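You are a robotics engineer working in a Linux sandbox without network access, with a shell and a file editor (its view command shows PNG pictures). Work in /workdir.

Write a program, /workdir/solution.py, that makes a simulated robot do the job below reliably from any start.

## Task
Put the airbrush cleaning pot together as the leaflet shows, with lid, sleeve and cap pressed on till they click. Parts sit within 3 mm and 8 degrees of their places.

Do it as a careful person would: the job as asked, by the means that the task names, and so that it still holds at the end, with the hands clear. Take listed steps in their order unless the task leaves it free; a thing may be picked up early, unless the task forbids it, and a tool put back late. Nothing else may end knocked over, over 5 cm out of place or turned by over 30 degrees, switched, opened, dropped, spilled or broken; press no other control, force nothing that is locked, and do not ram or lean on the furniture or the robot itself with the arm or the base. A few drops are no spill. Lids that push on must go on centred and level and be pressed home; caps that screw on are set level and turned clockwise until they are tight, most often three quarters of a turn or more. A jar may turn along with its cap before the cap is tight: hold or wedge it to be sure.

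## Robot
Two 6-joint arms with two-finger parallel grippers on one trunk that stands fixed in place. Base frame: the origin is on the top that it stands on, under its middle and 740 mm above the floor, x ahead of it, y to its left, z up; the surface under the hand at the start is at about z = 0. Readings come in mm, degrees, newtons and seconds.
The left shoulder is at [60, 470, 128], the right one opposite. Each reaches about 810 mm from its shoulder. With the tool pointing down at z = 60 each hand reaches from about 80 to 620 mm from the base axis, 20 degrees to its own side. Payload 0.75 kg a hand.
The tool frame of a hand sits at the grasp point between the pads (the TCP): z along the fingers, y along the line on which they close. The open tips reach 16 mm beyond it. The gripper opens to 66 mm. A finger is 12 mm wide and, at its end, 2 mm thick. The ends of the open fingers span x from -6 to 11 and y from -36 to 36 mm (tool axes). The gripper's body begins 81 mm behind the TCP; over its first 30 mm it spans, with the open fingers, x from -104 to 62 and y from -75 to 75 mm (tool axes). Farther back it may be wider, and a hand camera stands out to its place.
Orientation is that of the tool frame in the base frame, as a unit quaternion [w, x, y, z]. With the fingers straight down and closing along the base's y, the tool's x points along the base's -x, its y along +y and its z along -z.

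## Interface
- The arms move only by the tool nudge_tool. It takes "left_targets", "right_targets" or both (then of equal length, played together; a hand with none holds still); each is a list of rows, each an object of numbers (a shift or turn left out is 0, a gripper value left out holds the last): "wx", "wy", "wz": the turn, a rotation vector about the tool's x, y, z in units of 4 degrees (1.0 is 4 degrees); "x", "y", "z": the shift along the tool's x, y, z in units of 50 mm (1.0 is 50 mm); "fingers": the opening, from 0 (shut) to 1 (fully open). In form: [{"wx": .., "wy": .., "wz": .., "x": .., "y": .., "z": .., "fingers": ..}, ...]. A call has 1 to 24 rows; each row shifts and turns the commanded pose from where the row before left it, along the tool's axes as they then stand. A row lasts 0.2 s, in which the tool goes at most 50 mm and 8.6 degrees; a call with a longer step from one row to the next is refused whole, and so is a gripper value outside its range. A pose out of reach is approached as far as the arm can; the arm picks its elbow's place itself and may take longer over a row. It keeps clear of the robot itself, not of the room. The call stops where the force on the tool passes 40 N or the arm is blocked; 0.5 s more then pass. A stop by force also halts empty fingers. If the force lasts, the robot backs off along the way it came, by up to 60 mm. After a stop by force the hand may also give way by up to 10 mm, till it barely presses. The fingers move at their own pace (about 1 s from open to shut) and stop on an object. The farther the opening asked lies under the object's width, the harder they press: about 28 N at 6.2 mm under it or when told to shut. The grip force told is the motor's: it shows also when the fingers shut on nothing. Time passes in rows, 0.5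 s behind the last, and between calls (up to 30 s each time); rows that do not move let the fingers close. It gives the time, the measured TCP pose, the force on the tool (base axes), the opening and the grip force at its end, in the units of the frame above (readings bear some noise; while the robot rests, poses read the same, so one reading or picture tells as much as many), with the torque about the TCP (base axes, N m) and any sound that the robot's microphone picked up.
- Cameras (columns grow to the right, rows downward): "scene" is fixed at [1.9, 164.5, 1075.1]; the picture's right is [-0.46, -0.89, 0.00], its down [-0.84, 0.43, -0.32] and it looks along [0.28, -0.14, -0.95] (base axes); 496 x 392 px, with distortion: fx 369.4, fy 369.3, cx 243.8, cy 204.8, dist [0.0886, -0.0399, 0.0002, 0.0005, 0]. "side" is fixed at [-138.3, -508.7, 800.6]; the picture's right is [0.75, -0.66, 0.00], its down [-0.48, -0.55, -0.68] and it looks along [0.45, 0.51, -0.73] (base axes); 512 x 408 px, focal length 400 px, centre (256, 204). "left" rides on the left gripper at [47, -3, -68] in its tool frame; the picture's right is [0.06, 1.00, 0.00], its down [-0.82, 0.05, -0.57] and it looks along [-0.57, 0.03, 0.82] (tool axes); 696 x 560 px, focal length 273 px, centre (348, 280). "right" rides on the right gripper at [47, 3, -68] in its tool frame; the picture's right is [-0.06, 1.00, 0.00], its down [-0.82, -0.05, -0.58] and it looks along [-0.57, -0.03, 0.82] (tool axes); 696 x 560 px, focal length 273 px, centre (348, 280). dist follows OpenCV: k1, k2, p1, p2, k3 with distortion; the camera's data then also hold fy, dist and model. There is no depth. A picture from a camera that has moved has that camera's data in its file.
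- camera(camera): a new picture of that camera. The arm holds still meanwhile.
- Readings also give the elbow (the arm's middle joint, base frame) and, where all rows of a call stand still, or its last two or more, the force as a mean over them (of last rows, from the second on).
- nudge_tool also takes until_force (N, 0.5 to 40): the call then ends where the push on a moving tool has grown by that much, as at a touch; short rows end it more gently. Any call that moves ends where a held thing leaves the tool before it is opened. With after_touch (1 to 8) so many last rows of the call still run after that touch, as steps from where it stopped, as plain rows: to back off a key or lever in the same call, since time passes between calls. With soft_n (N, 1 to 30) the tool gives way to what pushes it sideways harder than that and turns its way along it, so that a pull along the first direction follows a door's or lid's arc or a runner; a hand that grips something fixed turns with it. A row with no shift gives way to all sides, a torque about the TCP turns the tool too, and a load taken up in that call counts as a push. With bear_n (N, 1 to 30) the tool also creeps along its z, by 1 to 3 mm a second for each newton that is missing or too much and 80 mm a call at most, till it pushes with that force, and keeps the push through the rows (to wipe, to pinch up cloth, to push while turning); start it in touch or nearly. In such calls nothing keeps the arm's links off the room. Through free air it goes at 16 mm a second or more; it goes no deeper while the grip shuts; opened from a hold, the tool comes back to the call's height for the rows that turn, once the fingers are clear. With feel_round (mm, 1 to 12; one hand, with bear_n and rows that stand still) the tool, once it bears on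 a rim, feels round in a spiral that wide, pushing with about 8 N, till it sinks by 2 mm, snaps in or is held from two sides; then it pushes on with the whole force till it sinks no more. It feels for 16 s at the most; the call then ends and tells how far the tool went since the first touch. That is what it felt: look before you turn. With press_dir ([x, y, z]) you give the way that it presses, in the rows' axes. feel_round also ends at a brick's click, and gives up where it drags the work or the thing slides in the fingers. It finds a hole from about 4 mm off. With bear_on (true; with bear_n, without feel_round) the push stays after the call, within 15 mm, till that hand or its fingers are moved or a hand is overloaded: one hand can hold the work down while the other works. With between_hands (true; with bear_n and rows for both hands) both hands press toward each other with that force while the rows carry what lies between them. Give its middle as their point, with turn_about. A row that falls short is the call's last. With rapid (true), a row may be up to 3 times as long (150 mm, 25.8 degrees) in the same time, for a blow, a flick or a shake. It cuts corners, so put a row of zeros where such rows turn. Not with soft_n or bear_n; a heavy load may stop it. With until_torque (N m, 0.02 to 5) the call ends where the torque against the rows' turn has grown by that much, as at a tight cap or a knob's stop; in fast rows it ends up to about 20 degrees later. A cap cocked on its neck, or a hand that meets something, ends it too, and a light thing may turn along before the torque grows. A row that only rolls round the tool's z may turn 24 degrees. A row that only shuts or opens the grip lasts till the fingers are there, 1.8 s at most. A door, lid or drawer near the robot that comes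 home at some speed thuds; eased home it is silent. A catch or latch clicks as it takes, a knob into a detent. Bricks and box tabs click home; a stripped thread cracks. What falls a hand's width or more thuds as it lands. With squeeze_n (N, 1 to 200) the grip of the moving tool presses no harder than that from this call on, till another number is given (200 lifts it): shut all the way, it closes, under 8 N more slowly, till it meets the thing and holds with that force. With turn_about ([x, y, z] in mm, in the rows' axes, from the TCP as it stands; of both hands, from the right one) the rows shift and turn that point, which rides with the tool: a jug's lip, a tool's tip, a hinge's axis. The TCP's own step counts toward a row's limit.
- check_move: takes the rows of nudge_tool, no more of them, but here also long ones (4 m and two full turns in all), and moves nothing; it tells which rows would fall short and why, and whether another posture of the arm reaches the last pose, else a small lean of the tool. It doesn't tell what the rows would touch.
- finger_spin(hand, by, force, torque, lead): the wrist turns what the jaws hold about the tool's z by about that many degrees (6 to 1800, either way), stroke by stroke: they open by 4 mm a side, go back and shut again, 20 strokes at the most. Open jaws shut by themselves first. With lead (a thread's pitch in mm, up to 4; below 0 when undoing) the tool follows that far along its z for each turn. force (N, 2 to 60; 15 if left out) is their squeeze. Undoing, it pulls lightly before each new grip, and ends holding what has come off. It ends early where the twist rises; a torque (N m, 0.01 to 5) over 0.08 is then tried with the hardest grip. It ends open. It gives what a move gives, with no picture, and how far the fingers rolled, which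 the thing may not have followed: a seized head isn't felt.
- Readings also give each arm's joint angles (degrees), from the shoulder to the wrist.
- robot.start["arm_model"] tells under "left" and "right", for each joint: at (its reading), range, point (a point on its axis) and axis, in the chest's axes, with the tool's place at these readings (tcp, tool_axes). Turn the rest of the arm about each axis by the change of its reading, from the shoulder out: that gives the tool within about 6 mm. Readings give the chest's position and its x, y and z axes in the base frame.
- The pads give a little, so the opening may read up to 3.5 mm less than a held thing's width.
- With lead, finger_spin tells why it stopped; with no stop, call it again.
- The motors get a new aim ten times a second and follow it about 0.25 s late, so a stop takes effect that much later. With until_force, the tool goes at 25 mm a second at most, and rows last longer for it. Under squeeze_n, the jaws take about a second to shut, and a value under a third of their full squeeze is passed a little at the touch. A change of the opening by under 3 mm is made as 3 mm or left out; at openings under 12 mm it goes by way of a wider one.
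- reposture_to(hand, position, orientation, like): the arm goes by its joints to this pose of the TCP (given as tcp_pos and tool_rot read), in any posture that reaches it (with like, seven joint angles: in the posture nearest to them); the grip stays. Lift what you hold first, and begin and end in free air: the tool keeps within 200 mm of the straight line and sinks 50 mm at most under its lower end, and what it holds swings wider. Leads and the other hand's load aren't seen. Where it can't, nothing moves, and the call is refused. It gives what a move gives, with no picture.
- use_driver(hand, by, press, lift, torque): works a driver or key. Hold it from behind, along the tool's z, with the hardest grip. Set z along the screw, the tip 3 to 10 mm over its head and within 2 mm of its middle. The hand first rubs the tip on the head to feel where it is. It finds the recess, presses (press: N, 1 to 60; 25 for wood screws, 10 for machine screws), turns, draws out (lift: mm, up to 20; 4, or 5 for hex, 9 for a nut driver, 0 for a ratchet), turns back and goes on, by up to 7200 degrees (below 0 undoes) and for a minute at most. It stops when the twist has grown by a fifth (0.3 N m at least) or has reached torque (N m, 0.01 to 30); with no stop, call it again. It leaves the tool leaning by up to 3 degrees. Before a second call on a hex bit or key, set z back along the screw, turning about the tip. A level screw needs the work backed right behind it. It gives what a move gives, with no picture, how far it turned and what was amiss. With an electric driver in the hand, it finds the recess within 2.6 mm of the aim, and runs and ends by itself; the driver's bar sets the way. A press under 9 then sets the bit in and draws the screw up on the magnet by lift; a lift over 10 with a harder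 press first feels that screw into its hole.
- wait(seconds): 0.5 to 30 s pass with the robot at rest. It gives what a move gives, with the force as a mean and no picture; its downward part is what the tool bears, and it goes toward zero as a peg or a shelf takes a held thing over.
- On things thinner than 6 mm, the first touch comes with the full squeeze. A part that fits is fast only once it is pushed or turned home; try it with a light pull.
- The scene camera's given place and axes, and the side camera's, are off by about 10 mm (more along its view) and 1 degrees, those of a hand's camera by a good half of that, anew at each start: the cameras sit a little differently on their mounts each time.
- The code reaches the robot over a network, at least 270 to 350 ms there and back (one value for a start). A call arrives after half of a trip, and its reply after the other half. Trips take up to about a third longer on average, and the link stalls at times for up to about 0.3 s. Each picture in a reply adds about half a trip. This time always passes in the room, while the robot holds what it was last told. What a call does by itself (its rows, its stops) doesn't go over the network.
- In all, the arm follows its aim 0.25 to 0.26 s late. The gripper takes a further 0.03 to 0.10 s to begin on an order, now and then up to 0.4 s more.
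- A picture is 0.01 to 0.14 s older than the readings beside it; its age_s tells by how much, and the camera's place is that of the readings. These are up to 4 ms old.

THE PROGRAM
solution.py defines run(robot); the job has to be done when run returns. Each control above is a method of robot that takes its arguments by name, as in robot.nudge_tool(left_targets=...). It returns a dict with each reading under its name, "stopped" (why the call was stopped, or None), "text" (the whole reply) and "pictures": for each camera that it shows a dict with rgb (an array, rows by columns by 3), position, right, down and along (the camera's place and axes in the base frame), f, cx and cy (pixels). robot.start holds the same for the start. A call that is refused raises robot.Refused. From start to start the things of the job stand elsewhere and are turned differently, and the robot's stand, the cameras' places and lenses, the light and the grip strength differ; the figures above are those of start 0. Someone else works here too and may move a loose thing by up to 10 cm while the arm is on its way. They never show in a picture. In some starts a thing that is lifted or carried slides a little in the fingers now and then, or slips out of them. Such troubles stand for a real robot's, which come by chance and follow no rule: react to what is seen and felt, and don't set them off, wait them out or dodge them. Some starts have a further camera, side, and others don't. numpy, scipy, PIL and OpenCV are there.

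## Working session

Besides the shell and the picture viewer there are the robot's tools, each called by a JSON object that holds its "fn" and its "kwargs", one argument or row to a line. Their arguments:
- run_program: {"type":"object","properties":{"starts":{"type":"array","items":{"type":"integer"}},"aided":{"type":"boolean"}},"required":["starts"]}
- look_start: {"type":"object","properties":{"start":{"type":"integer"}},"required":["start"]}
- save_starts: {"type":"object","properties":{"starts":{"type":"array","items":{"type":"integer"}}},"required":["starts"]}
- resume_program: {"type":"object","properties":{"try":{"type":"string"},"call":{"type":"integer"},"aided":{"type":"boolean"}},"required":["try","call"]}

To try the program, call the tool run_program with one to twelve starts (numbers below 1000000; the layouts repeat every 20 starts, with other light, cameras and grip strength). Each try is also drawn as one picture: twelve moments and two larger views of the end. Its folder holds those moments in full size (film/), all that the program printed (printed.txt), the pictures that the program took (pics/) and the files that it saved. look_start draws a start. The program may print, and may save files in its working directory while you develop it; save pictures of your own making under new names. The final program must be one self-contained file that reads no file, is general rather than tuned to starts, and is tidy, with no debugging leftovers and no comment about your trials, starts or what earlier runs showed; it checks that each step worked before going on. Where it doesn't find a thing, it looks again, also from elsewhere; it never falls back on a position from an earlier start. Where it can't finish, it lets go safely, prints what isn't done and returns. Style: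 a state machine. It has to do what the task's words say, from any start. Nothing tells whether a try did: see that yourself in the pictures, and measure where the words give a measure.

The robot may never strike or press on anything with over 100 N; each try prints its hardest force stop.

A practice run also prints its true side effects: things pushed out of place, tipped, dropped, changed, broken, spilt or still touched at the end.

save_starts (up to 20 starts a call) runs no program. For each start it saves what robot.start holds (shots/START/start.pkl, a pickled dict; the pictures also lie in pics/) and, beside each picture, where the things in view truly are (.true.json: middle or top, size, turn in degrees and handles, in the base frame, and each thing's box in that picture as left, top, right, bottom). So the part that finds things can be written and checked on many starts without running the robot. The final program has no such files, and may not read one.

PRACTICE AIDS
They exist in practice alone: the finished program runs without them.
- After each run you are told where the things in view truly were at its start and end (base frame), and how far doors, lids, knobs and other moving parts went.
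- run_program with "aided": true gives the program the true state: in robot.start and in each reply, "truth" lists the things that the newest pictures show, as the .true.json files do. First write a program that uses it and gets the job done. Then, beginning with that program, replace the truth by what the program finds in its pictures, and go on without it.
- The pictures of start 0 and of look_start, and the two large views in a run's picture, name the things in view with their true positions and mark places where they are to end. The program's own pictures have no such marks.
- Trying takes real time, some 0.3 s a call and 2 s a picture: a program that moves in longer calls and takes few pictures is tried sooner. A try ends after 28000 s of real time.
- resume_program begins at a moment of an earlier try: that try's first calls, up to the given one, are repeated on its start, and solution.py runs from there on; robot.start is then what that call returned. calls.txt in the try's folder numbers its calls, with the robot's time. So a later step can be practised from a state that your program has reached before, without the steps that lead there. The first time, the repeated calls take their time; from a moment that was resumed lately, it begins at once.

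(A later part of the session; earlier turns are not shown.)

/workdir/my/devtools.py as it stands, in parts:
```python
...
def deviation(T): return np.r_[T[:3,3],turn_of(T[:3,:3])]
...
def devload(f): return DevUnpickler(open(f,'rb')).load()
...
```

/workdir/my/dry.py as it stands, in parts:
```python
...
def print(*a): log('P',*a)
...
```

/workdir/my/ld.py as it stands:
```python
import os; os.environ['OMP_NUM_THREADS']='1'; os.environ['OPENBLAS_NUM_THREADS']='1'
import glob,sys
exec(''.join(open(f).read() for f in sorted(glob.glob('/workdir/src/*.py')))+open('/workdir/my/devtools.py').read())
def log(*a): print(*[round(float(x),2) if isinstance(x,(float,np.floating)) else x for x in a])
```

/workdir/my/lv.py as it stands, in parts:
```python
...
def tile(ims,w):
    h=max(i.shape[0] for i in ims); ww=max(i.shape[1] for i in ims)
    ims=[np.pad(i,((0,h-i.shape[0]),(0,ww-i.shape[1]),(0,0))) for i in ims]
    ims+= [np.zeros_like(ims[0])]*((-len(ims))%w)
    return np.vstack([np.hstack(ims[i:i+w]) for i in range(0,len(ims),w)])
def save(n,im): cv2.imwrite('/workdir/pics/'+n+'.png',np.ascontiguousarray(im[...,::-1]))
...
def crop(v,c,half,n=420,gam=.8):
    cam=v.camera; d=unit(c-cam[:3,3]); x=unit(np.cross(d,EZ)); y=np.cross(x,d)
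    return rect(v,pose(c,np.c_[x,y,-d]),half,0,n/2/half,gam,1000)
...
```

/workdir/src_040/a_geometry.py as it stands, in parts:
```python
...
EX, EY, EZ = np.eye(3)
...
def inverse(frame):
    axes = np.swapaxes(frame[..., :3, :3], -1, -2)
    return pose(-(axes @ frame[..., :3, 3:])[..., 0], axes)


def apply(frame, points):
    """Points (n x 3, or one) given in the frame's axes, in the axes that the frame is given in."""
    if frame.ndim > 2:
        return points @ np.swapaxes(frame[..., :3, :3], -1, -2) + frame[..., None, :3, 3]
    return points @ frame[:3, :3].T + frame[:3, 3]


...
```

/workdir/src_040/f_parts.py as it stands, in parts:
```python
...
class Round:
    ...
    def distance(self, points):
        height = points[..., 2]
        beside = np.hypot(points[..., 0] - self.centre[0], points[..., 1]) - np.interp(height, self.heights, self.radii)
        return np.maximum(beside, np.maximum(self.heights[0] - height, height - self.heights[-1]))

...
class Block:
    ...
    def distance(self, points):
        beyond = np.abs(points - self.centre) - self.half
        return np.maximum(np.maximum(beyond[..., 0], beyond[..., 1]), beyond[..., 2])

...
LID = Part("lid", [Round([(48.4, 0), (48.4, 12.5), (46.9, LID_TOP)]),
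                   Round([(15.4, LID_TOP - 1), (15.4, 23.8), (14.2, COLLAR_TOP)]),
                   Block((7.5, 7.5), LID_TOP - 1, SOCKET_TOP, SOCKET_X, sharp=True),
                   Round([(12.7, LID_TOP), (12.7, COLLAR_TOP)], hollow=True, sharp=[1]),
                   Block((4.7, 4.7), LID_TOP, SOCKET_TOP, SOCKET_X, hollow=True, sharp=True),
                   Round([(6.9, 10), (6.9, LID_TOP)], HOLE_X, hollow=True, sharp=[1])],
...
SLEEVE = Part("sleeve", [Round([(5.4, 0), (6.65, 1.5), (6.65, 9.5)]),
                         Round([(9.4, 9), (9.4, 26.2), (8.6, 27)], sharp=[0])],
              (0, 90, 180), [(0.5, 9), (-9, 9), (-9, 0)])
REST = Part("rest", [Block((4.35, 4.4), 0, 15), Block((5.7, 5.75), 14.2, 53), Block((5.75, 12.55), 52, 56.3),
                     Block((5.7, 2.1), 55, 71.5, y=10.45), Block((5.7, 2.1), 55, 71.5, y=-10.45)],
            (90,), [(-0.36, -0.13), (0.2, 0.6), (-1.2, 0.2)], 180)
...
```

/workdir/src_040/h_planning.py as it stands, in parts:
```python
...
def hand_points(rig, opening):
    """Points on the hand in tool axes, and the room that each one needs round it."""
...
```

```bash
cd /workdir && grep -v "sight\|settle" runs/040_start53/log.txt | cut -c1-200 | sed -n 3,62p;  grep -B6 -A10 "left the tool" runs/040_start59/log.txt | grep -v "sight\|settle" | cut -c1-200
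```

```text
== approach lid call 37 t 68.7
watch lean 10 bend 86 q4   -0 q5  72 q6  -12 | 172.41
   0 spot jar 0.88 0.36 0.57
plan lid right 2.21 False lean 10 bend 50 q4   -4 q5  67 q6   12 | lean 10 bend 87 q4    8 q5  69 q6  -75 |
   1 spot lid 0.94 0.47 0.09
== pick lid call 42 t 94.2
grip [-0.38  0.49  0.24] 30.4 25.0 [-0.6 -3.8  3.8]
   2 held lid [np.float64(0.96)] [-0.49 -0.34  0.31 -0.15  0.14  0.21] 30.4 25.3
== carry lid call 48 t 102.9
   3 held lid [np.float64(0.99)] [-0.56 -0.41  0.23 -0.34  0.51 -1.44] 30.4 24.7
== aim lid call 51 t 110.9
watch lean 50 bend 98 q4  -42 q5  35 q6   56 | 236.48
== insert lid call 53 t 118.6
   4 held lid [np.float64(0.99)] [-0.58 -0.41  0.23 -0.33  0.46 -1.51] 30.4 24.4
   5 side lid 0.97 [ 0.18  0.25  0.48 -0.02 -0.    0.02]
   6 jar jar 0.9 [-0.18 -0.65  0.12  0.02  0.01  0.  ] 0.22
peck (0, 0) 23 [-0.77  0.01 10.73] [-0.82 -0.06 10.44] [-0.82 -0.16 10.24] end [-1.42  1.03  8.94  0.17  0.48 -0.01] [ 2.6  5.  13.9]
     push 6 [1.  4.3 6.3] [ 0.01 -0.01  0.02 -0.1  -0.14 -0.08] 0
     push 10 [ 1.2  3.7 10.5] [-0.02  0.02  0.01 -0.09 -0.14 -0.22] 0
pushed [-1.83  1.41  8.74  0.28  0.7   0.18] [-0.6  0.5  0.9]
== insert lid call 83 t 149.9
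   7 held lid [np.float64(0.97)] [-0.02 -0.02  0.21  0.9  -1.21 -2.19] 30.3 23.7
   8 side lid 0.97 [ 0.17  0.37 -0.07 -0.01  0.05  0.08]
   9 jar jar 0.9 [ 0.19 -0.22  0.01  0.01 -0.03 -0.  ] -0.18
peck (-0.5, 0) 15 [-0.53 -0.29 10.53] [ 0.01 -0.03 10.13] [0.14 0.03 9.93] end [-0.33  0.39  9.43  0.32  0.26 -0.19] [ 2.   3.5 10.4]
     push 6 [3.5 5.1 5.8] [ 0.04 -0.01  0.04 -0.12 -0.06  0.07] 0
     push 10 [ 2.9  5.5 10.3] [ 0.03  0.    0.07 -0.11 -0.07 -0.2 ] 0
pushed [-0.37  0.69  9.03  0.5   0.34  0.15] [0.4 3.7 0.8]
== insert lid call 105 t 173.2
   10 held lid [np.float64(0.97)] [ 0.2   0.15  0.12  1.53 -1.91 -2.44] 30.3 24.8
   11 side lid 0.96 [ 0.27  0.06 -0.04 -0.05  0.    0.06]
   12 jar jar 0.91 [ 0.33 -0.23  0.04  0.02 -0.03 -0.  ] -0.32
peck (-0.5, 0.5) 21 [ 0.31  0.55 10.7 ] [ 0.21  0.25 10.5 ] [ 0.08  0.2  10.3 ] end [-1.75  0.62  8.63  0.13  0.48 -0.14] [ 2.1  1.8 10.8]
     push 6 [1.4 4.2 6.4] [ 0.02 -0.06  0.09 -0.1  -0.17  0.04] 0
     push 10 [ 2.2  5.9 10. ] [-0.   -0.12  0.19 -0.07 -0.29 -0.16] 0
pushed [-2.08  1.19  8.72  0.42  0.58 -0.28] [4.  6.2 1.6]
TROUBLE Trouble('the lid does not go into its place') 
== recover lid call 133 t 202.5
== find lid call 137 t 208.8
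== carry lid call 138 t 213.9
   13 held lid [np.float64(0.51), np.float64(0.97), np.float64(0.97), np.float64(0.97)] [ 1.86  1.51 -3.58  4.68 -5.56 -4.56] 30.3 23.3
== set_down lid call 141 t 224.2
== approach lid call 156 t 242.5
watch lean 10 bend 86 q4   -3 q5  72 q6    5 | 172.41
   14 spot jar 0.89 1.06 0.4
plan lid right 1.55 False lean  0 bend128 q4   -2 q5  51 q6   38 | lean  0 bend 83 q4   -2 q5  74 q6  -37 |
   15 spot lid 0.95 0.73 0.13
== pick lid call 162 t 252.0
grip [-0.32 -0.19 -0.35] 30.4 26.2 [-2.4 -0.4  5.9]
   16 held lid [np.float64(0.98)] [-0.2   0.01  0.07 -0.09  0.14  0.01] 30.4 25.9
== carry lid call 168 t 260.5
   17 held lid [np.float64(0.95)] [-0.21 -0.02 -0.03 -0.12  0.31 -0.28] 30.4 26.1
== aim lid call 171 t 270.4
watch lean 50 bend100 q4  -40 q5  41 q6   54 | 285.97
== insert lid call 173 t 277.8
   18 held lid [np.float64(0.93)] [-0.2  -0.02 -0.02 -0.14  0.3  -0.27] 30.4 26.1
   19 side lid 0.96 [ 0.38 -0.05  0.16  0.03  0.03 -0.03]
   20 jar jar 0.94 [-0.21 -3.04  0.92  0.05  0.04  0.  ] 0.4
peck (0, 0) 27 [ 0.22  0.18 10.67] [ 0.01 -0.41  9.26] [ 0.12 -0.21  8.97] end [-0.58  0.77  0.95  0.4   0.4   0.02] [ 3.2  3.  14.5]
   21 held lid [np.float64(0.92)] [-0.05 -0.2   0.12 -0.59 -0.31 -0.96] 30.4 26.1
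   1 spot lid 0.94 0.42 0.13
== pick lid call 42 t 94.9
grip [ 0.22 -0.12  0.57] 30.9 26.1 [ 0.8 -0.4  5.6]
      call 47 {} stopped in row 7 (right hand): the held thing left the tool; the commanded pose is now the measured one []
TROUBLE Trouble('the right arm was stopped: stopped in row 7 (right hand): the held thing left the tool; the commanded pose is now the measured one') 
== recover lid call 47 t 104.5
== find lid call 48 t 106.3
watch lean  0 bend 68 q4   -1 q5  89 q6    5 | 263.0
watch lean 20 bend 61 q4   17 q5  98 q6 -115 | 263.0
== approach lid call 54 t 124.2
watch lean 10 bend 91 q4    2 q5  68 q6  -11 | 181.95
```

```bash
cd /workdir && grep -A14 "== approach felt" runs/040_start54/log.txt | grep -v "sight\|settle" | cut -c1-200; cat > my/y16.py <<'EOF'
exec(open('my/lv.py').read())
job,_=devload('runs/040_start54/k346.pkl'); arm=job.plan.arm; room=job.room
P,rm=hand_points(arm.rig,16.4)
print('held',deviation(job.held),'force',arm.force,'play',arm.play)
for op in (16.4,20,25,30,34):
    P,rm=hand_points(arm.rig,op); W=apply(arm.tool,P)
    print(op,{p.name:(round(float((d:=p.distance(apply(inverse(pl),W))).min()),1),P[d.argmin()].round().tolist()) for p,pl in room.places.items() if p in (LID,SLEEVE,REST)})
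j2,_=devload('runs/040_start54/k352.pkl'); print(j2.link.reply['text'])
ims=[cv2.imread('runs/040_start54/'+f)[...,::-1] for f in ('o044.jpg','o045.jpg','o046.jpg','o047.jpg')]
d=devload('runs/040_start54/v044.pkl'); v=d['views'][0]
save('g1',tile([crop(v,apply(room.places[LID],EZ*50),80,600,.7),crop(devload('runs/040_start54/v045.pkl')['views'][0],apply(room.places[LID],EZ*30),70,600,.7)],2))
EOF
python my/y16.py
```

```text
== approach felt call 296 t 474.7
plan felt right 2.02 False lean 10 bend 57 q4   -1 q5  63 q6    1 | lean 10 bend 94 q4    4 q5  64 q6  -32 |
   39 spot felt 0.88 0.51 0.04
== pick felt call 301 t 487.5
grip [ 0.34 -0.37  1.  ] 20.0 5.8 [5.3 8.4 9.2]
   40 held felt [np.float64(0.84)] [ 0.2  -0.11 -0.04 -0.2  -0.09  0.19] 16.4 7.9
== carry felt call 307 t 496.7
   41 held felt [np.float64(0.93)] [-0.26 -0.02  0.19 -0.4   1.1   0.57] 16.4 8.0
   42 lid lid [np.float64(0.96)] [-0.39 -0.42  0.53 -0.15  0.02 -0.06]
== aim felt call 310 t 504.6
watch lean 50 bend 80 q4   22 q5  34 q6  -31 | 237.62
== insert felt call 314 t 516.9
held [   5.35   -0.01   25.31   -1.05 -168.78   -0.7 ] force [0.7 0.  5.3] play [-0.27  1.06  0.24  0.13 -0.08  0.  ]
16.4 {'lid': (0.0, [7.0, -10.0, 16.0]), 'sleeve': (11.8, [11.0, -10.0, -0.0]), 'rest': (8.8, [-26.0, 14.0, -48.0])}
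20 {'lid': (0.0, [7.0, -12.0, 16.0]), 'sleeve': (12.0, [12.0, -12.0, -4.0]), 'rest': (8.8, [-26.0, 16.0, -48.0])}
25 {'lid': (0.0, [7.0, -12.0, 16.0]), 'sleeve': (12.0, [12.0, -14.0, -4.0]), 'rest': (8.8, [-26.0, 18.0, -48.0])}
30 {'lid': (0.8, [7.0, -15.0, 16.0]), 'sleeve': (12.7, [12.0, -17.0, -4.0]), 'rest': (8.7, [-22.0, 20.0, -39.0])}
34 {'lid': (2.3, [3.0, -17.0, 16.0]), 'sleeve': (13.8, [12.0, -19.0, -4.0]), 'rest': (8.3, [-22.0, 22.0, -39.0])}
time: 564.6
left_tcp_pos: [259.9, 412.9, 260.9]
left_tool_rot: [-0.002, 0.161, 0.987, -0.005]
left_wrist_force: [7.8, -4.0, 4.9]
left_mean force: [7.12, -3.15, 4.59]
left_torque: [-0.01, -0.22, 0.06]
left_grip_width: 65.8
left_grip_force: 0.1
left_joint angles: [15.4, -28.1, 0.0, 110.5, 0.6, 97.7, -3.0]
left_elbow: [-25.9, 493.9, 421.0]
right_tcp_pos: [298.6, -163.3, 186.5]
right_tool_rot: [0.081, -0.645, 0.758, 0.058]
right_wrist_force: [2.4, 2.4, -3.8]
right_mean force: [2.44, 2.88, -3.51]
right_torque: [0.17, -0.06, -0.02]
right_grip_width: 26.5
right_grip_force: 0.1
right_joint angles: [49.5, -0.6, 0.0, 99.5, 5.3, 71.0, -32.6]
right_elbow: [97.1, -427.0, 429.1]
left joints allow a turn about the tool's z of: [170.0, -170.0]
chest position: [0.0, 0.0, 128.0]
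chest axes: [[1.0, 0.0, 0.0], [0.0, 1.0, 0.0], [0.0, 0.0, 1.0]]
stops so far: 1, the hardest at 40 N
```

View /workdir/pics/g1.png

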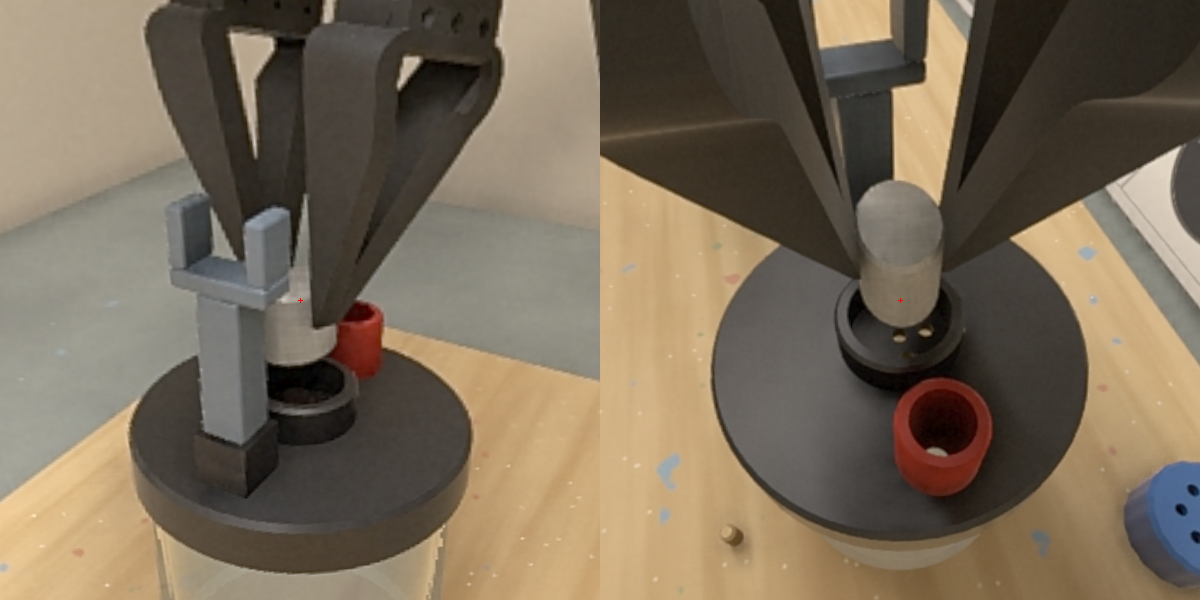

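```bash
cd /workdir; ls; ls src my; wc -l src/*.py; cat my/build.py; cat my/ed.py
```

```text
my
pics
runs
shots
solution.py
src
src_024
src_027
src_030
src_040
start0
my:
a.png
a1.py
a2.py
a3.py
a4.py
a5.py
a6.py
a7.py
b.png
b1.py
base.py
big.py
build.py
c.py
c1.py
c2.py
c3.py
dev.py
devtools.py
dry.py
dry0.txt
dry1.txt
e1.py
e2.py
e3.py
e4.py
e5.py
ed.py
fail.pkl
fing.py
fm.npy
g1.py
g2.py
g3.py
h1.py
h2.py
h3.py
k1.py
ld.py
lg.sh
lv.py
m0.png
m12.png
m18.png
m6.png
mont.py
mounts.pkl
old_job.py
p1.py
pk.py
poses10.pkl
poses15.pkl
poses4.pkl
q1.py
q2.py
q3.py
r1.sh
s1.txt
s15.txt
s2.txt
sheet.py
shp.py
slam.py
sm.py
sn.py
sv.py
t1.py
tr.py
v.py
w1.py
w2.py
w3.py
w4.py
w5.py
x1.py
x2.py
x3.py
y1.py
y10.py
y11.py
y12.py
y13.py
y14.py
y15.py
y16.py
y2.py
y3.py
y4.py
y5.py
y6.py
y7.py
y8.py
y9.py

src:
a_geometry.py
b_chain.py
c_camera.py
d_calibration.py
e_arm.py
f_parts.py
g_finding.py
h_planning.py
i_job.py
   100 src/a_geometry.py
    88 src/b_chain.py
   237 src/c_camera.py
   149 src/d_calibration.py
   176 src/e_arm.py
   162 src/f_parts.py
   224 src/g_finding.py
   313 src/h_planning.py
   594 src/i_job.py
  2043 total
"""build.py [final] | [TRY CALL] : concatenates src into solution.py"""
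import sys,glob,re,os
os.chdir('/workdir')
s=''.join(open(f).read() for f in sorted(glob.glob('src/*.py')))
if sys.argv[1:2]==['final']:
    s=''.join(l for l in s.splitlines(True) if not l.rstrip().endswith('# DEV'))
else:
    r=(sys.argv[1],int(sys.argv[2])) if len(sys.argv)>2 else None
    k=s.index('def run(robot)')
    s=s+open('my/devtools.py').read()+'RESUME=%r\n'%(r,)
    if os.path.exists('my/patch.py'): s+=open('my/patch.py').read()
open('solution.py','w').write(s); compile(s,'solution.py','exec')
H='src/h_planning.py'; J='src/i_job.py'; A='src/e_arm.py'; G='src/g_finding.py'; F='src/f_parts.py'; C='src/c_camera.py'; D='src/d_calibration.py'
def sub(f,a,b):
    s=open(f).read(); assert s.count(a)==1,(f,s.count(a),a); open(f,'w').write(s.replace(a,b))
def span(f,a,b,new):
    s=open(f).read(); assert s.count(a)==1,(f,a); i=s.index(a); j=s.index(b,i+1) if b else len(s); open(f,'w').write(s[:i]+new+s[j:])
```

```bash
cd /workdir; cat src/i_job.py
```

```text
# ---------------------------------------------------------------------------- looking and reaching

# Places over the board's middle (x, y toward the arm's side, z), azimuth, lean and roll of the first pictures.
SURVEY = np.array([(0, 230, 200, 40, -10, 0), (-20, 190, 145, -20, -22, 8), (40, 130, 150, 55, 15, -10),
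                   (-40, 70, 150, -35, 10, 0), (20, 10, 190, 0, 25, 12), (-10, -20, 160, 35, 40, 0),
                   (30, 110, 200, 10, -6, -10)])
# Places, in the board's axes, that are looked at in turn for a thing that is missing.
SWEEP = [(0, 0), (0, 220), (0, -220), (-170, 130), (-170, -130), (40, 420), (40, -420), (130, 120), (130, -120)]
ON_JAR = (3, 3, 1.0, 0.6, 0.6, 3)
SHIFTED = (2, 2, 1.0, 0.1, 0.1, 0.2)
IN_SEAT = (0.7, 0.7, 4, 3, 3, 3)


class Worker:
    """Knows where the things are and what is in the hand, and keeps that up to date."""

    def __init__(self, robot):
        self.link = Link(robot)
        self.arms = [Arm(self.link, side) for side in SIDES]
        self.room = self.part = self.plan = self.held = None
        self.done, self.lost, self.fallen, self.placed, self.landings = [], {}, set(), False, 0

    @property
    def pot(self):
        """The part by which the pot is known."""
        return LID if self.done or self.placed else JAR

    def lid(self):
        """The shape by which the lid on the jar is known, and the parts that may hide it."""
        places = self.room.places
        if REST not in self.done:
            return LID, self.room.others(LID)
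        members = [(part, inverse(places[LID]) @ places[part]) for part in self.done]
        return Assembly(LID, members), self.room.others(*self.done)

    @staticmethod
    def on_jar(place):
        return place[2, 3] > JAR.height * 2 / 3

    def free_arms(self):
        return [arm for arm in self.arms if self.held is None or arm is not self.plan.arm]

    def move(self, arm, target):
        load = None if arm in self.free_arms() else (self.part, self.held)
        path = self.room.route(arm, target, load)
        if not path:
            raise Trouble(f"the {arm.side} arm has no free way")
        arm.follow(path, 0.7 if load else 1.0, pause=2)

    def park(self, *arms):
        for arm in arms:
            target = pose((260, 410 * arm.way, 260), hand_axes(-20 * arm.way))
            if gap(arm.tool, target)[0] < 30:
                continue
            if self.room:
                self.move(arm, target)
            else:
                arm.line(shifted(arm.tool, EZ * max(0, 260 - arm.tool[2, 3])))
                arm.follow([arm.rig.joints(target)])

    def look_round(self, arm, middle, rise):
        """Takes pictures of the board from many postures, and finds from them how the camera sits on the hand."""
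        readings, pictures = [], []
        for x, y, z, azimuth, lean, roll in SURVEY:
            place = np.array([middle[0] + x, middle[1] + arm.way * y, z + rise])
            axes = hand_axes(heading(place - arm.chain.shoulder) + arm.way * azimuth, lean) @ about(0, arm.way * roll)
            arm.follow([arm.rig.joints(pose(place, axes))], pause=2)
            readings.append(read_pose(self.link.reply, arm.side))
            pictures.append(self.link.picture(arm.side))
        self.park(arm)
        arm.rig.fit_readings(readings, pictures)
        views = [View(picture, arm.rig) for picture in pictures]
        arm.rig.gains *= balance(views)
        if not arm.rig.fit_fingers(views):
            raise Trouble(f"the {arm.side} camera does not show its fingers")
        return views

    def watch(self, point, distance, **wishes):
        """Brings a free hand's camera to bear on a point, and returns that arm."""
        for _ in range(5):
            arm, tool = self.room.viewpoint(self.free_arms(), point, distance, **wishes)
            if arm.opening < OPEN - 4:
                arm.fingers(OPEN)
            if path := self.room.route(arm, tool):
                log("watch", describe(arm, tool), size((tool @ arm.rig.mount())[:3, 3] - point))  # DEV
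                arm.follow(path, pause=2)
                return arm
        raise Trouble("no camera can be brought there")

    def lose(self, part, place=None):
        """Notes that a thing has to be looked for.  The pot still counts as standing in the way."""
        self.lost[part] = apply(self.room.places[part] if place is None else place, part.middle)
        if part is not self.pot:
            self.room.places.pop(part, None)

    def note(self, part, place):
        self.lost.pop(part, None)
        if part is LID and part is self.pot:
            self.room.move_pot(place, self.done)
        else:
            self.room.places[part] = place

    def search(self, part, views, near, reach):
        """The best sighting of a thing within reach of a point.  One that has fallen may lie askew, and on the pot."""
        room, rise = self.room, STEPS[LID].seat[2]
        if part is LID and part is self.pot:
            return search(self.lid()[0], views, room.board, near, reach, rise=rise)
        fallen = part in self.fallen
        rises = (0, rise + LID_TOP * (part is not LID)) if fallen else (0,)
        return max(search(part, views, room.board, near, reach, room.others(part), rise, fallen) for rise in rises)

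    def accept(self, part, seen):
        """Notes where a thing is, if the sighting shows it."""
        if seen.worth:
            self.note(part, seen.place)
        if seen.worth > 0.7 and not seen.askew:
            self.fallen.discard(part)
        return seen.worth > 0

    def spot(self, part, view):
        """Sharpens a loose thing's pose from a close view.  If it is gone, it counts as lost."""
        before = self.room.places[part]
        seen = sighting(part, before, [view], ANY_WAY if part in self.fallen else STANDING, self.room.others(part), 8)
        if seen.worth < 0.85:
            seen.worth *= 1.05
            seen = max(seen, self.search(part, [view], before[:3, 3], 130))
        if seen.worth: show("spot", part, seen.place, [view], self.room.others(part), seen.worth, *gap(seen.place, before))  # DEV
        if not self.accept(part, seen):
            self.lose(part)

    def spot_jar(self):
        """Sharpens the jar's pose from above, where its whole rim shows."""
        self.spot(JAR, self.watch(apply(self.room.places[JAR], EZ * 70), 170, lean=10, through=(JAR,)).look())

    def locate(self, part):
        """Looks for a lost thing: twice where it was last, then all over the bench."""
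        self.park(*self.arms)
        last, views = self.room.board.under(self.lost[part]), []
        for point in [last, last] + [apply(self.room.board.frame, np.r_[place, 0]) for place in SWEEP]:
            try:
                views.append(self.watch(point + EZ * 20, 250, unlike=views[-1:], through=(JAR,)).look())
            except Trouble:
                continue
            if len(views) > 1 and self.accept(part, self.search(part, views[-3:], point, 200)) and part is JAR:
                self.spot_jar()
            if part not in self.lost:
                return
        raise Trouble(f"the {part.name} was not found", weight=4)

    def shape(self):
        """The held part's shape in the grip."""
        step = STEPS[self.part]
        return Squashed(self.part, min(1, (self.plan.arm.opening + 0.7) / step.width)) if step.soft else self.part

    def gripping(self):
        width = STEPS[self.part].width
        return 0.55 * width < self.plan.arm.opening < width + 3.5

    def note_slip(self):
        """The part has left the hand.  Over its seat it may have fallen into that, elsewhere it has to be looked for."""
        place, goal = self.plan.arm.tool @ self.held, self.goal()
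        self.held, self.placed = None, not self.plan.aside and size((place - goal)[:2, 3]) < 12
        if self.placed:
            self.room.places[self.part] = goal
        else:
            self.fallen.add(self.part)
            self.lose(self.part, place)

    def check_hold(self, views):
        """Updates the held part's pose in the hand; the first view is that hand's own."""
        if not self.gripping():
            raise Trouble(f"the {self.part.name} is not in the hand")
        shape, tool, others = self.shape(), views[0].tool, self.room.others()
        spread = (1.5, 0.3, 1.5, 0.3, 4, 0.3) if self.part is REST else (1.5, 0.3, 1.5, 1, 4, 3)
        fits = [fit(shape, self.held, views, spread, others, tool, 5)]
        if fits[0][1] < 0.8:
            pivots = pose(FINGERTIPS, about(1, np.arange(-24, 25, 3))) @ pose(-FINGERTIPS)
            shifts = level_grid((0, 0), 9, 1.0, 0).reshape(-1, 3)[:, [0, 2, 1]] @ tool[:3, :3].T
            for place in Matcher(shape, views, others).best(tool @ pivots @ self.held, shifts, 3, 2):
                fits.append(fit(shape, inverse(tool) @ place, views, spread, others, tool, 4))
        held, share = max(fits, key=lambda found: found[1])
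        for view in views: show("held", shape, tool @ held, [view], others, [round(f[1], 2) for f in fits], deviation(self.grasp0 @ held), self.plan.arm.opening, self.link.reply[self.plan.arm.side + "_grip_force"])  # DEV
        if share < 0.4:
            raise Trouble(f"the {self.part.name} does not show as it was gripped")
        self.held = held

    def check_pot(self, views, extra=()):
        """Updates the pose of the lid, once it is on the jar, and of all that is joined to it."""
        before, (lid, others) = self.room.places[LID], self.lid()
        others += extra
        fits = [fit(lid, before, views, ON_JAR, others, reach=10)]
        if fits[0][1] < 0.8:
            turned = before @ pose(axes=about(2, np.arange(-20, 21, 4)))
            for place in Matcher(lid, views, others).best(turned, level_grid((0, 0), 15, 1.5, 0).reshape(-1, 3), 2):
                fits.append(fit(lid, place, views, ON_JAR, others))
        place, share = max(fits, key=lambda found: found[1])
        show("lid", lid, place, views, others, [round(f[1], 2) for f in fits], deviation(inverse(before) @ place))  # DEV
        if share < 0.55:
            self.lose(LID)
            raise Trouble("the pot is not where it was")
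        self.note(LID, place)

    def measure(self):
        """Looks with both hands at the held part and its seat.  The lid, which both see, ties the views together."""
        arm, room = self.plan.arm, self.room
        arm.relax()
        views = own, side = arm.look(), room.other(arm).look()
        side.screens = [(Hand(arm.opening), own.tool)]
        if self.part is LID:
            self.check_hold([own])
            lid, others = own.tool @ self.held, room.others()
        else:
            load = (self.shape(), own.tool @ self.held)
            self.check_pot(views, [load])
            others = room.others(LID) + [load]
            lid = fit(LID, room.places[LID], [own], SHIFTED, others, reach=5)[0]
            self.note(LID, lid)
        seen, share = fit(LID, lid, [side], (4, 4, 3, 0.6, 0.6, 0.6), others, reach=10)
        show("side", LID, seen, [side], others, share, deviation(inverse(lid) @ seen))  # DEV
        if share > 0.55:
            side.correct(lid @ inverse(seen))
        if self.part is not LID:
            self.check_hold(views if share > 0.55 else [own])
            return
        self.check_jar(side, others + [(LID, lid)])

    def check_jar(self, view, others):
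        """Sees that the jar stands under the lid.  A view from the side tells only its shift to the left or right."""
        before = self.room.places[JAR]
        place, share = fit(JAR, before, [view], (4, 4, 1.5, 0.4, 0.4, 1), others)
        shift = (place - before)[:3, 3]
        across = unit(np.cross(EZ, view.camera[:3, 3] - before[:3, 3]))
        show("jar", JAR, place, [view], others, share, deviation(inverse(before) @ place), shift @ across)  # DEV
        if share < 0.45 or size(shift) > 9 or abs(shift @ across) > 4:
            self.lose(JAR)
            raise Trouble("the jar is not where it was")
        if abs(shift @ across) > (0.8 if self.landings else 1.6):
            self.note(JAR, shifted(before, (shift @ across) * across))

    def seats(self):
        """The poses in which the part would be in its place.  The lid is turned as the leaflet shows it."""
        step = STEPS[self.part]
        base = self.room.places[step.base]
        if self.part is LID:
            return pose(base[:3, 3] + step.seat, self.room.board.frame[:3, :3] @ about(2, np.array([-90.0])))
        return base @ pose(step.seat, about(2, np.arange(0, 360, self.part.symmetry or 10.0)))

    def seat(self, part, like):
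        """The part's pose in its place, turned as nearly as may be like the given one."""
        step = STEPS[part]
        base = self.room.places[step.base]
        spin = heading(like[:3, 0]) - heading(base[:3, 0])
        return base @ pose(step.seat, about(2, 180 * np.round(spin / 180) if part is REST else spin))

    def goal(self):
        """The pose that the held part is to come to."""
        if self.plan.aside:
            return self.plan.goal
        return self.seat(self.part, self.plan.goal if self.part is LID else self.plan.goal @ self.plan.grasp @ self.held)

    def tool_at(self, height, offset=(0, 0)):
        """The tool's pose that holds the part so high over its goal."""
        return shifted(self.goal(), np.r_[offset, height]) @ inverse(self.held)

    def height(self):
        """How high the held part is over its goal."""
        return (self.plan.arm.tool @ self.held)[2, 3] - self.goal()[2, 3]

    def cocked(self):
        """Whether the held part is the lid, and has caught on one side of the jar's rim and tipped in the fingers."""
        if self.part is not LID:
            return False
        self.check_hold([self.plan.arm.look()])
        return angle_between((self.plan.arm.tool @ self.held)[:3, 2], EZ) > 3

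    def sitting(self, part, view):
        """A part's pose in the axes of its seat, as a view shows it; None if it is not in the seat at all."""
        room = self.room
        if part is not LID:
            self.check_pot([view])
            room.places[part] = self.seat(part, room.places[part])
        seat, others = self.seat(part, room.places[part]), room.others(part)
        spread = (3, 3, 3, 4, 4, 5) if part is LID else IN_SEAT
        fits = [fit(part, shifted(seat, EZ * rise), [view], spread, others, reach=6) for rise in (0, 4, 8)]
        place, share = max(fits, key=lambda found: found[1])
        miss = inverse(seat) @ place
        show("sits", part, place, [view], others, [round(f[1], 2) for f in fits], deviation(miss))  # DEV
        if share < 0.55 or angle_between(miss[:3, 2], EZ) > 7 or miss[2, 3] > STEPS[part].entry - 2:
            return None
        if part is LID:
            room.places[LID] = seat
            room.move_pot(seat @ pose(miss[:3, 3] * (1, 1, 0), about(2, heading(miss[:3, 0]))), self.done)
        return miss

    def examine(self, part):
        """Looks at a part in its seat, from up to three sides if need be, and tells how it sits."""
        views = []
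        for _ in range(3):
            top = apply(self.room.places[part], EZ * part.height * 0.8)
            views.append(self.watch(top, 150, lean=25, unlike=views, through=(part,)).look())
            miss = self.sitting(part, views[-1])
            if miss is not None:
                return miss
        return None


# ---------------------------------------------------------------------------- the job

class Job(Worker):
    """The state machine: each state is a method that returns the next one."""

    MOST_TROUBLES, MOST_PICKS, MOST_PRESSES = 14, 7, 6
    PRESSES = [12, 18, 22, 26, 29, 32, 35, 38, 41, 44]
    AIMS = [(0, 0), (-0.5, 0), (-0.5, 0.5), (-0.5, 0), (0, 0.5), (-1, 0), (-0.5, -0.5), (0.5, 0), (-1, 0.5), (0, -0.5)] * 2

    def __init__(self, robot):
        super().__init__(robot)
        self.troubles = self.picks = self.setbacks = self.presses = self.clicks = 0
        self.miss = None

    def work(self, state):
        while state:
            checkpoint(self, state)  # DEV
            try:
                state = state()
            except (Trouble, ValueError, cv2.error) as trouble:
                log("TROUBLE", repr(trouble), "" if isinstance(trouble, Trouble) else traceback.format_exc())  # DEV
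                print(f"{state.__name__}: {trouble}")
                self.troubles += getattr(trouble, "weight", 1)
                state = self.recover if self.troubles < self.MOST_TROUBLES else self.finish

    def survey(self):
        """Calibrates the arms and cameras on the board, and finds the things on it."""
        self.park(*self.arms)
        scene = [View(self.link.picture("scene"))]
        balance(scene)
        middle = Board(scene).middle
        views = [view for arm in self.arms for view in self.look_round(arm, middle, 12 * (self.troubles % 4))]
        if not Calibration([arm.rig for arm in self.arms], middle).fit(views):
            raise Trouble("the pictures of the board do not agree")
        self.room = Room(Board(views), self.arms)
        board = self.room.board
        for part in (JAR, *STEPS):
            sightings = (self.search(part, latest, board.middle, board.HALF + 60) for latest in (views, views[7:]))
            if not any(self.accept(part, seen) for seen in sightings):
                self.lost[part] = board.middle
        return self.find

    def find(self):
        """Finds the pot and the part that is due, if they are lost."""
        self.part = next((part for part in STEPS if part not in self.done), None)
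        for part in (self.pot, self.part):
            if part in self.lost:
                self.locate(part)
        if self.held is not None:
            self.park(*self.free_arms())
            return self.carry
        return self.check if self.placed else self.approach if self.part else self.inspect

    def approach(self):
        """Plans the grasp, and looks at the part from just above it."""
        part, room = self.part, self.room
        if self.picks >= self.MOST_PICKS:
            return self.finish
        if part is LID and not self.on_jar(room.places[LID]):
            self.spot_jar()
        for _ in range(4):
            if self.pot in self.lost or part in self.lost:
                return self.find
            self.plan = plan = make_plan(room, part, self.seats())
            if np.isinf(plan.cost):
                self.lose(part)
                raise Trouble(f"no grasp takes the {part.name} to its place", weight=3)
            before = room.places[part] = plan.origin
            log("plan", part.name, plan.arm.side, plan.cost, plan.aside, describe(plan.arm, before @ plan.grasp), describe(plan.arm, plan.goal @ plan.grasp))  # DEV
            self.park(room.other(plan.arm))
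            self.move(plan.arm, shifted(before @ plan.grasp, EZ * 38))
            plan.arm.fingers(OPEN)
            self.spot(part, plan.arm.look())
            if part in room.places and max(gap(before, room.places[part])) < 6:
                return self.pick
        raise Trouble(f"the {part.name} does not stay where it is seen")

    def pick(self):
        part, step, arm = self.part, STEPS[self.part], self.plan.arm
        place = self.plan.origin = self.room.places[part]
        target = place @ self.plan.grasp
        self.picks, self.setbacks, self.landings, self.clicks = self.picks + 1, 0, 0, self.link.clicks
        arm.fingers(step.opening)
        arm.line(shifted(target, EZ * 14), 0.5)
        arm.settle(shifted(target, EZ * 14), within=(1.5, 1.5, 4))
        arm.line(shifted(target, EZ * 1.5), 0.3)
        miss = arm.settle(target, within=(1.2, 1.2, 1.2))
        if size(miss) < 4:
            arm.fingers(0, step.squeeze)
        log("grip", miss, arm.opening, self.link.reply[arm.side + "_grip_force"], arm.force)  # DEV
        if not self.gripping():
            arm.shunned.append(target)
            self.lose(part)
            raise Trouble(f"the fingers have missed the {part.name}")
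        self.held = inverse(arm.tool) @ self.room.places.pop(part)
        self.held[1, 3] -= apply(self.held, EZ * step.grip)[1]
        self.grasp0 = inverse(self.held)  # DEV
        arm.line(shifted(arm.tool, EZ * 40), 0.4, pause=2)
        self.fallen.discard(part)
        if part is LID and self.on_jar(place):
            self.lose(JAR)
        self.check_hold([arm.look()])
        return self.find if JAR in self.lost else self.carry

    def carry(self):
        arm = self.plan.arm
        self.move(arm, self.tool_at(30 if self.plan.aside else STEPS[self.part].clear + 26))
        view = arm.look()
        self.check_hold([view])
        if self.plan.aside:
            return self.set_down
        if self.part is not LID:
            self.check_pot([view], [(self.shape(), view.tool @ self.held)])
        return self.aim

    def set_down(self):
        """Lays the part on the board, to take it again in another way."""
        arm = self.plan.arm
        arm.line(self.tool_at(6), 0.3)
        arm.lower(self.tool_at(0), self.held[:3, 3], 0)
        self.let_go(arm.tool @ self.held)
        self.note(self.part, self.plan.goal)
        return self.approach

    def aim(self):
        """Brings the other hand's camera up, and the part close over its seat."""
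        step, arm = STEPS[self.part], self.plan.arm
        mouth = apply(self.goal(), EZ * (step.entry + 4))
        self.watch(mouth, 190 if self.part is LID else 150, lean=25, unlike=[arm], through=(LID, JAR))
        arm.line(self.tool_at(step.clear + 10), 0.3, pause=2)
        return self.insert

    def insert(self):
        """Lowers the part into its seat.  Where it lands on the rim, it is lifted to be measured again."""
        step, arm = STEPS[self.part], self.plan.arm
        where = lambda: deviation(inverse(self.goal()) @ arm.tool @ self.held)  # DEV
        self.measure()
        foot = self.held[:3, 3]
        arm.lower(self.tool_at(0, self.AIMS[self.landings]), foot, step.entry)
        M = np.array(DEVS["trace"])[:, :3] + (*self.AIMS[self.landings], 0); k = np.argmax(M[:, 2] < step.entry + 0.5)  # DEV
        log("peck", self.AIMS[self.landings], len(M), *M[max(k - 1, 0):k + 2], "end", where(), arm.force)  # DEV
        while 3 < (height := self.height()) < step.entry + 0.1:
            arm.push(foot, range(6, step.coax + 1, 4), lambda: self.height() < height - 1.5)
            log("pushed", where(), arm.force)  # DEV
            if self.height() > height - 1.5:
                break
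            arm.lower(shifted(arm.tool, EZ * -self.height()), foot, step.entry)
            log("lowered", where(), arm.force)  # DEV
        if self.height() < step.entry - 4.5 and not self.cocked():
            return self.release
        arm.line(shifted(arm.tool, EZ * (step.clear + 10 - self.height())), 0.2, pause=2)
        self.landings += 1
        if self.landings < (3 if self.part is LID else len(self.AIMS)):
            return self.insert
        self.plan.turn_back()
        raise Trouble(f"the {self.part.name} does not go into its place")

    def let_go(self, place):
        """Opens the fingers and draws them away.  If something keeps them from opening, they rise a little first."""
        step, arm = STEPS[self.part], self.plan.arm
        for _ in range(4):
            gripped = arm.opening
            arm.relax()
            arm.fingers(step.opening)
            if arm.opening > step.width + 2:
                break
            log("JAM", arm.opening)  # DEV
            arm.fingers(gripped, 5)
            arm.line(shifted(arm.tool, EZ * 3), 0.2)
        else:
            raise Trouble(f"the fingers do not come off the {self.part.name}")
        self.held, self.room.places[self.part] = None, place
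        arm.line(arm.tool @ pose(EZ * -24), 0.5)
        arm.line(shifted(arm.tool, EZ * 25), 0.7)

    def release(self):
        """Lets the part go in its seat.  The light pot has followed the hand sideways."""
        part, arm, room = self.part, self.plan.arm, self.room
        place, seat = arm.tool @ self.held, self.goal()
        drift = (place[:3, 3] - seat[:3, 3]) * (1, 1, 0)
        self.let_go(shifted(seat, drift))
        room.move_pot(shifted(room.places[LID], drift * (part is not LID)), self.done)
        self.placed = True
        self.park(room.other(arm))
        return self.check

    def check(self):
        """Sees how the part sits.  It has to be pressed if it stands proud, or has not clicked."""
        part = self.part
        self.miss = self.examine(part)
        truth(self)  # DEV
        if self.miss is None:
            self.placed, self.presses = False, 0
            self.fallen.add(part)
            self.lose(part)
            raise Trouble(f"the {part.name} does not sit in its place")
        if self.miss[2, 3] < (3.5 if STEPS[part].clicks else 2) and (self.link.clicks > self.clicks or not STEPS[part].clicks):
            return self.tick_off
        return self.press if self.presses < self.MOST_PRESSES else self.finish

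    def press_point(self):
        """Where the part is pressed, in its axes: in the middle, or a cocked lid on its high side beside the fittings."""
        point, normal = EZ * STEPS[self.part].press[0], self.miss[:3, 2]
        if self.part is LID and angle_between(normal, EZ) > 2.5:
            side = heading(-normal)
            return point + about(2, np.copysign(np.clip(abs(side), 35, 145), side))[:, 0] * 35
        return point

    def press(self):
        """Presses the part home with the fingertips; one that clicks ever harder until it does."""
        part, step, room = self.part, STEPS[self.part], self.room
        point, opening = self.press_point(), step.press[1]
        proud = max((apply(self.miss, point) - point)[2], 0)
        arm, tool, tip = room.press_pose(part, apply(room.places[part], point), opening)
        log("press", arm.side, describe(arm, tool), point)  # DEV
        self.presses += 1
        self.park(room.other(arm))
        self.move(arm, shifted(tool, EZ * 35))
        arm.fingers(OPEN)
        self.sitting(part, arm.look())
        tool = shifted(tool, apply(room.places[part], point) - apply(tool, tip))
        arm.fingers(opening, 10)
        arm.line(shifted(tool, EZ * (proud + 12)), 0.3)
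        arm.lower(tool, tip, proud + 1)
        log("touch", apply(arm.tool, tip) - apply(tool, tip), arm.force)  # DEV
        if step.clicks:
            arm.push(tip, self.PRESSES[:self.presses + 6], lambda: self.link.clicks > self.clicks)
        else:
            arm.push(tip, range(4, 4 + 3 * self.presses, 3), lambda: apply(arm.tool, tip)[2] < apply(tool, tip)[2] + 0.5)
        log("pressed", apply(arm.tool, tip) - apply(tool, tip), arm.force)  # DEV
        arm.line(shifted(tool, EZ * 35), 0.3)
        arm.shunned.append(tool)
        return self.check

    def tick_off(self):
        print(f"the {self.part.name} is in its place")
        self.done.append(self.part)
        self.picks, self.presses, self.placed = 0, 0, False
        for arm in self.arms:
            arm.shunned.clear()
        return self.find

    def inspect(self):
        """Sees that the parts which the hands have worked beside still sit in their places."""
        for part in (SLEEVE, REST):
            miss = self.examine(part)
            if miss is None or miss[2, 3] > 3.5:
                self.done.remove(part)
                self.part, self.placed, self.clicks = part, True, self.link.clicks
                return self.check
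        return self.finish

    def recover(self):
        """After a step that has failed: sees what is still in the hand, and gets the hands clear."""
        self.link.call("wait", seconds=1.0)
        if not self.room:
            return self.survey
        if self.held is not None and not self.gripping():
            self.note_slip()
        self.setbacks += 1
        if self.held is not None and self.setbacks == 3:
            self.plan.turn_back()
        for arm in self.arms:
            if self.room.clearance(arm, arm.joints[None], arm.opening)[0] < 15 or arm not in self.free_arms():
                if arm in self.free_arms():
                    arm.fingers(arm.opening + 10)
                arm.line(shifted(arm.tool, EZ * 30), 0.4)
        return self.find

    def finish(self):
        """Lays down what is still in the hand, draws the arms back, and tells what is not done."""
        try:
            if self.held is not None:
                self.plan.turn_back()
                self.park(*self.free_arms())
                self.move(self.plan.arm, self.tool_at(30))
                self.set_down()
            self.park(*self.arms)
        except Trouble as trouble:
            print(f"the arms are not drawn back: {trouble}")
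        left = [part.name for part in STEPS if part not in self.done]
        print("not done: " + ", ".join(left) if left else "the pot is put together")
        truth(self)  # DEV


def run(robot):
    job = Job(robot)
    job.work(job.survey)
```

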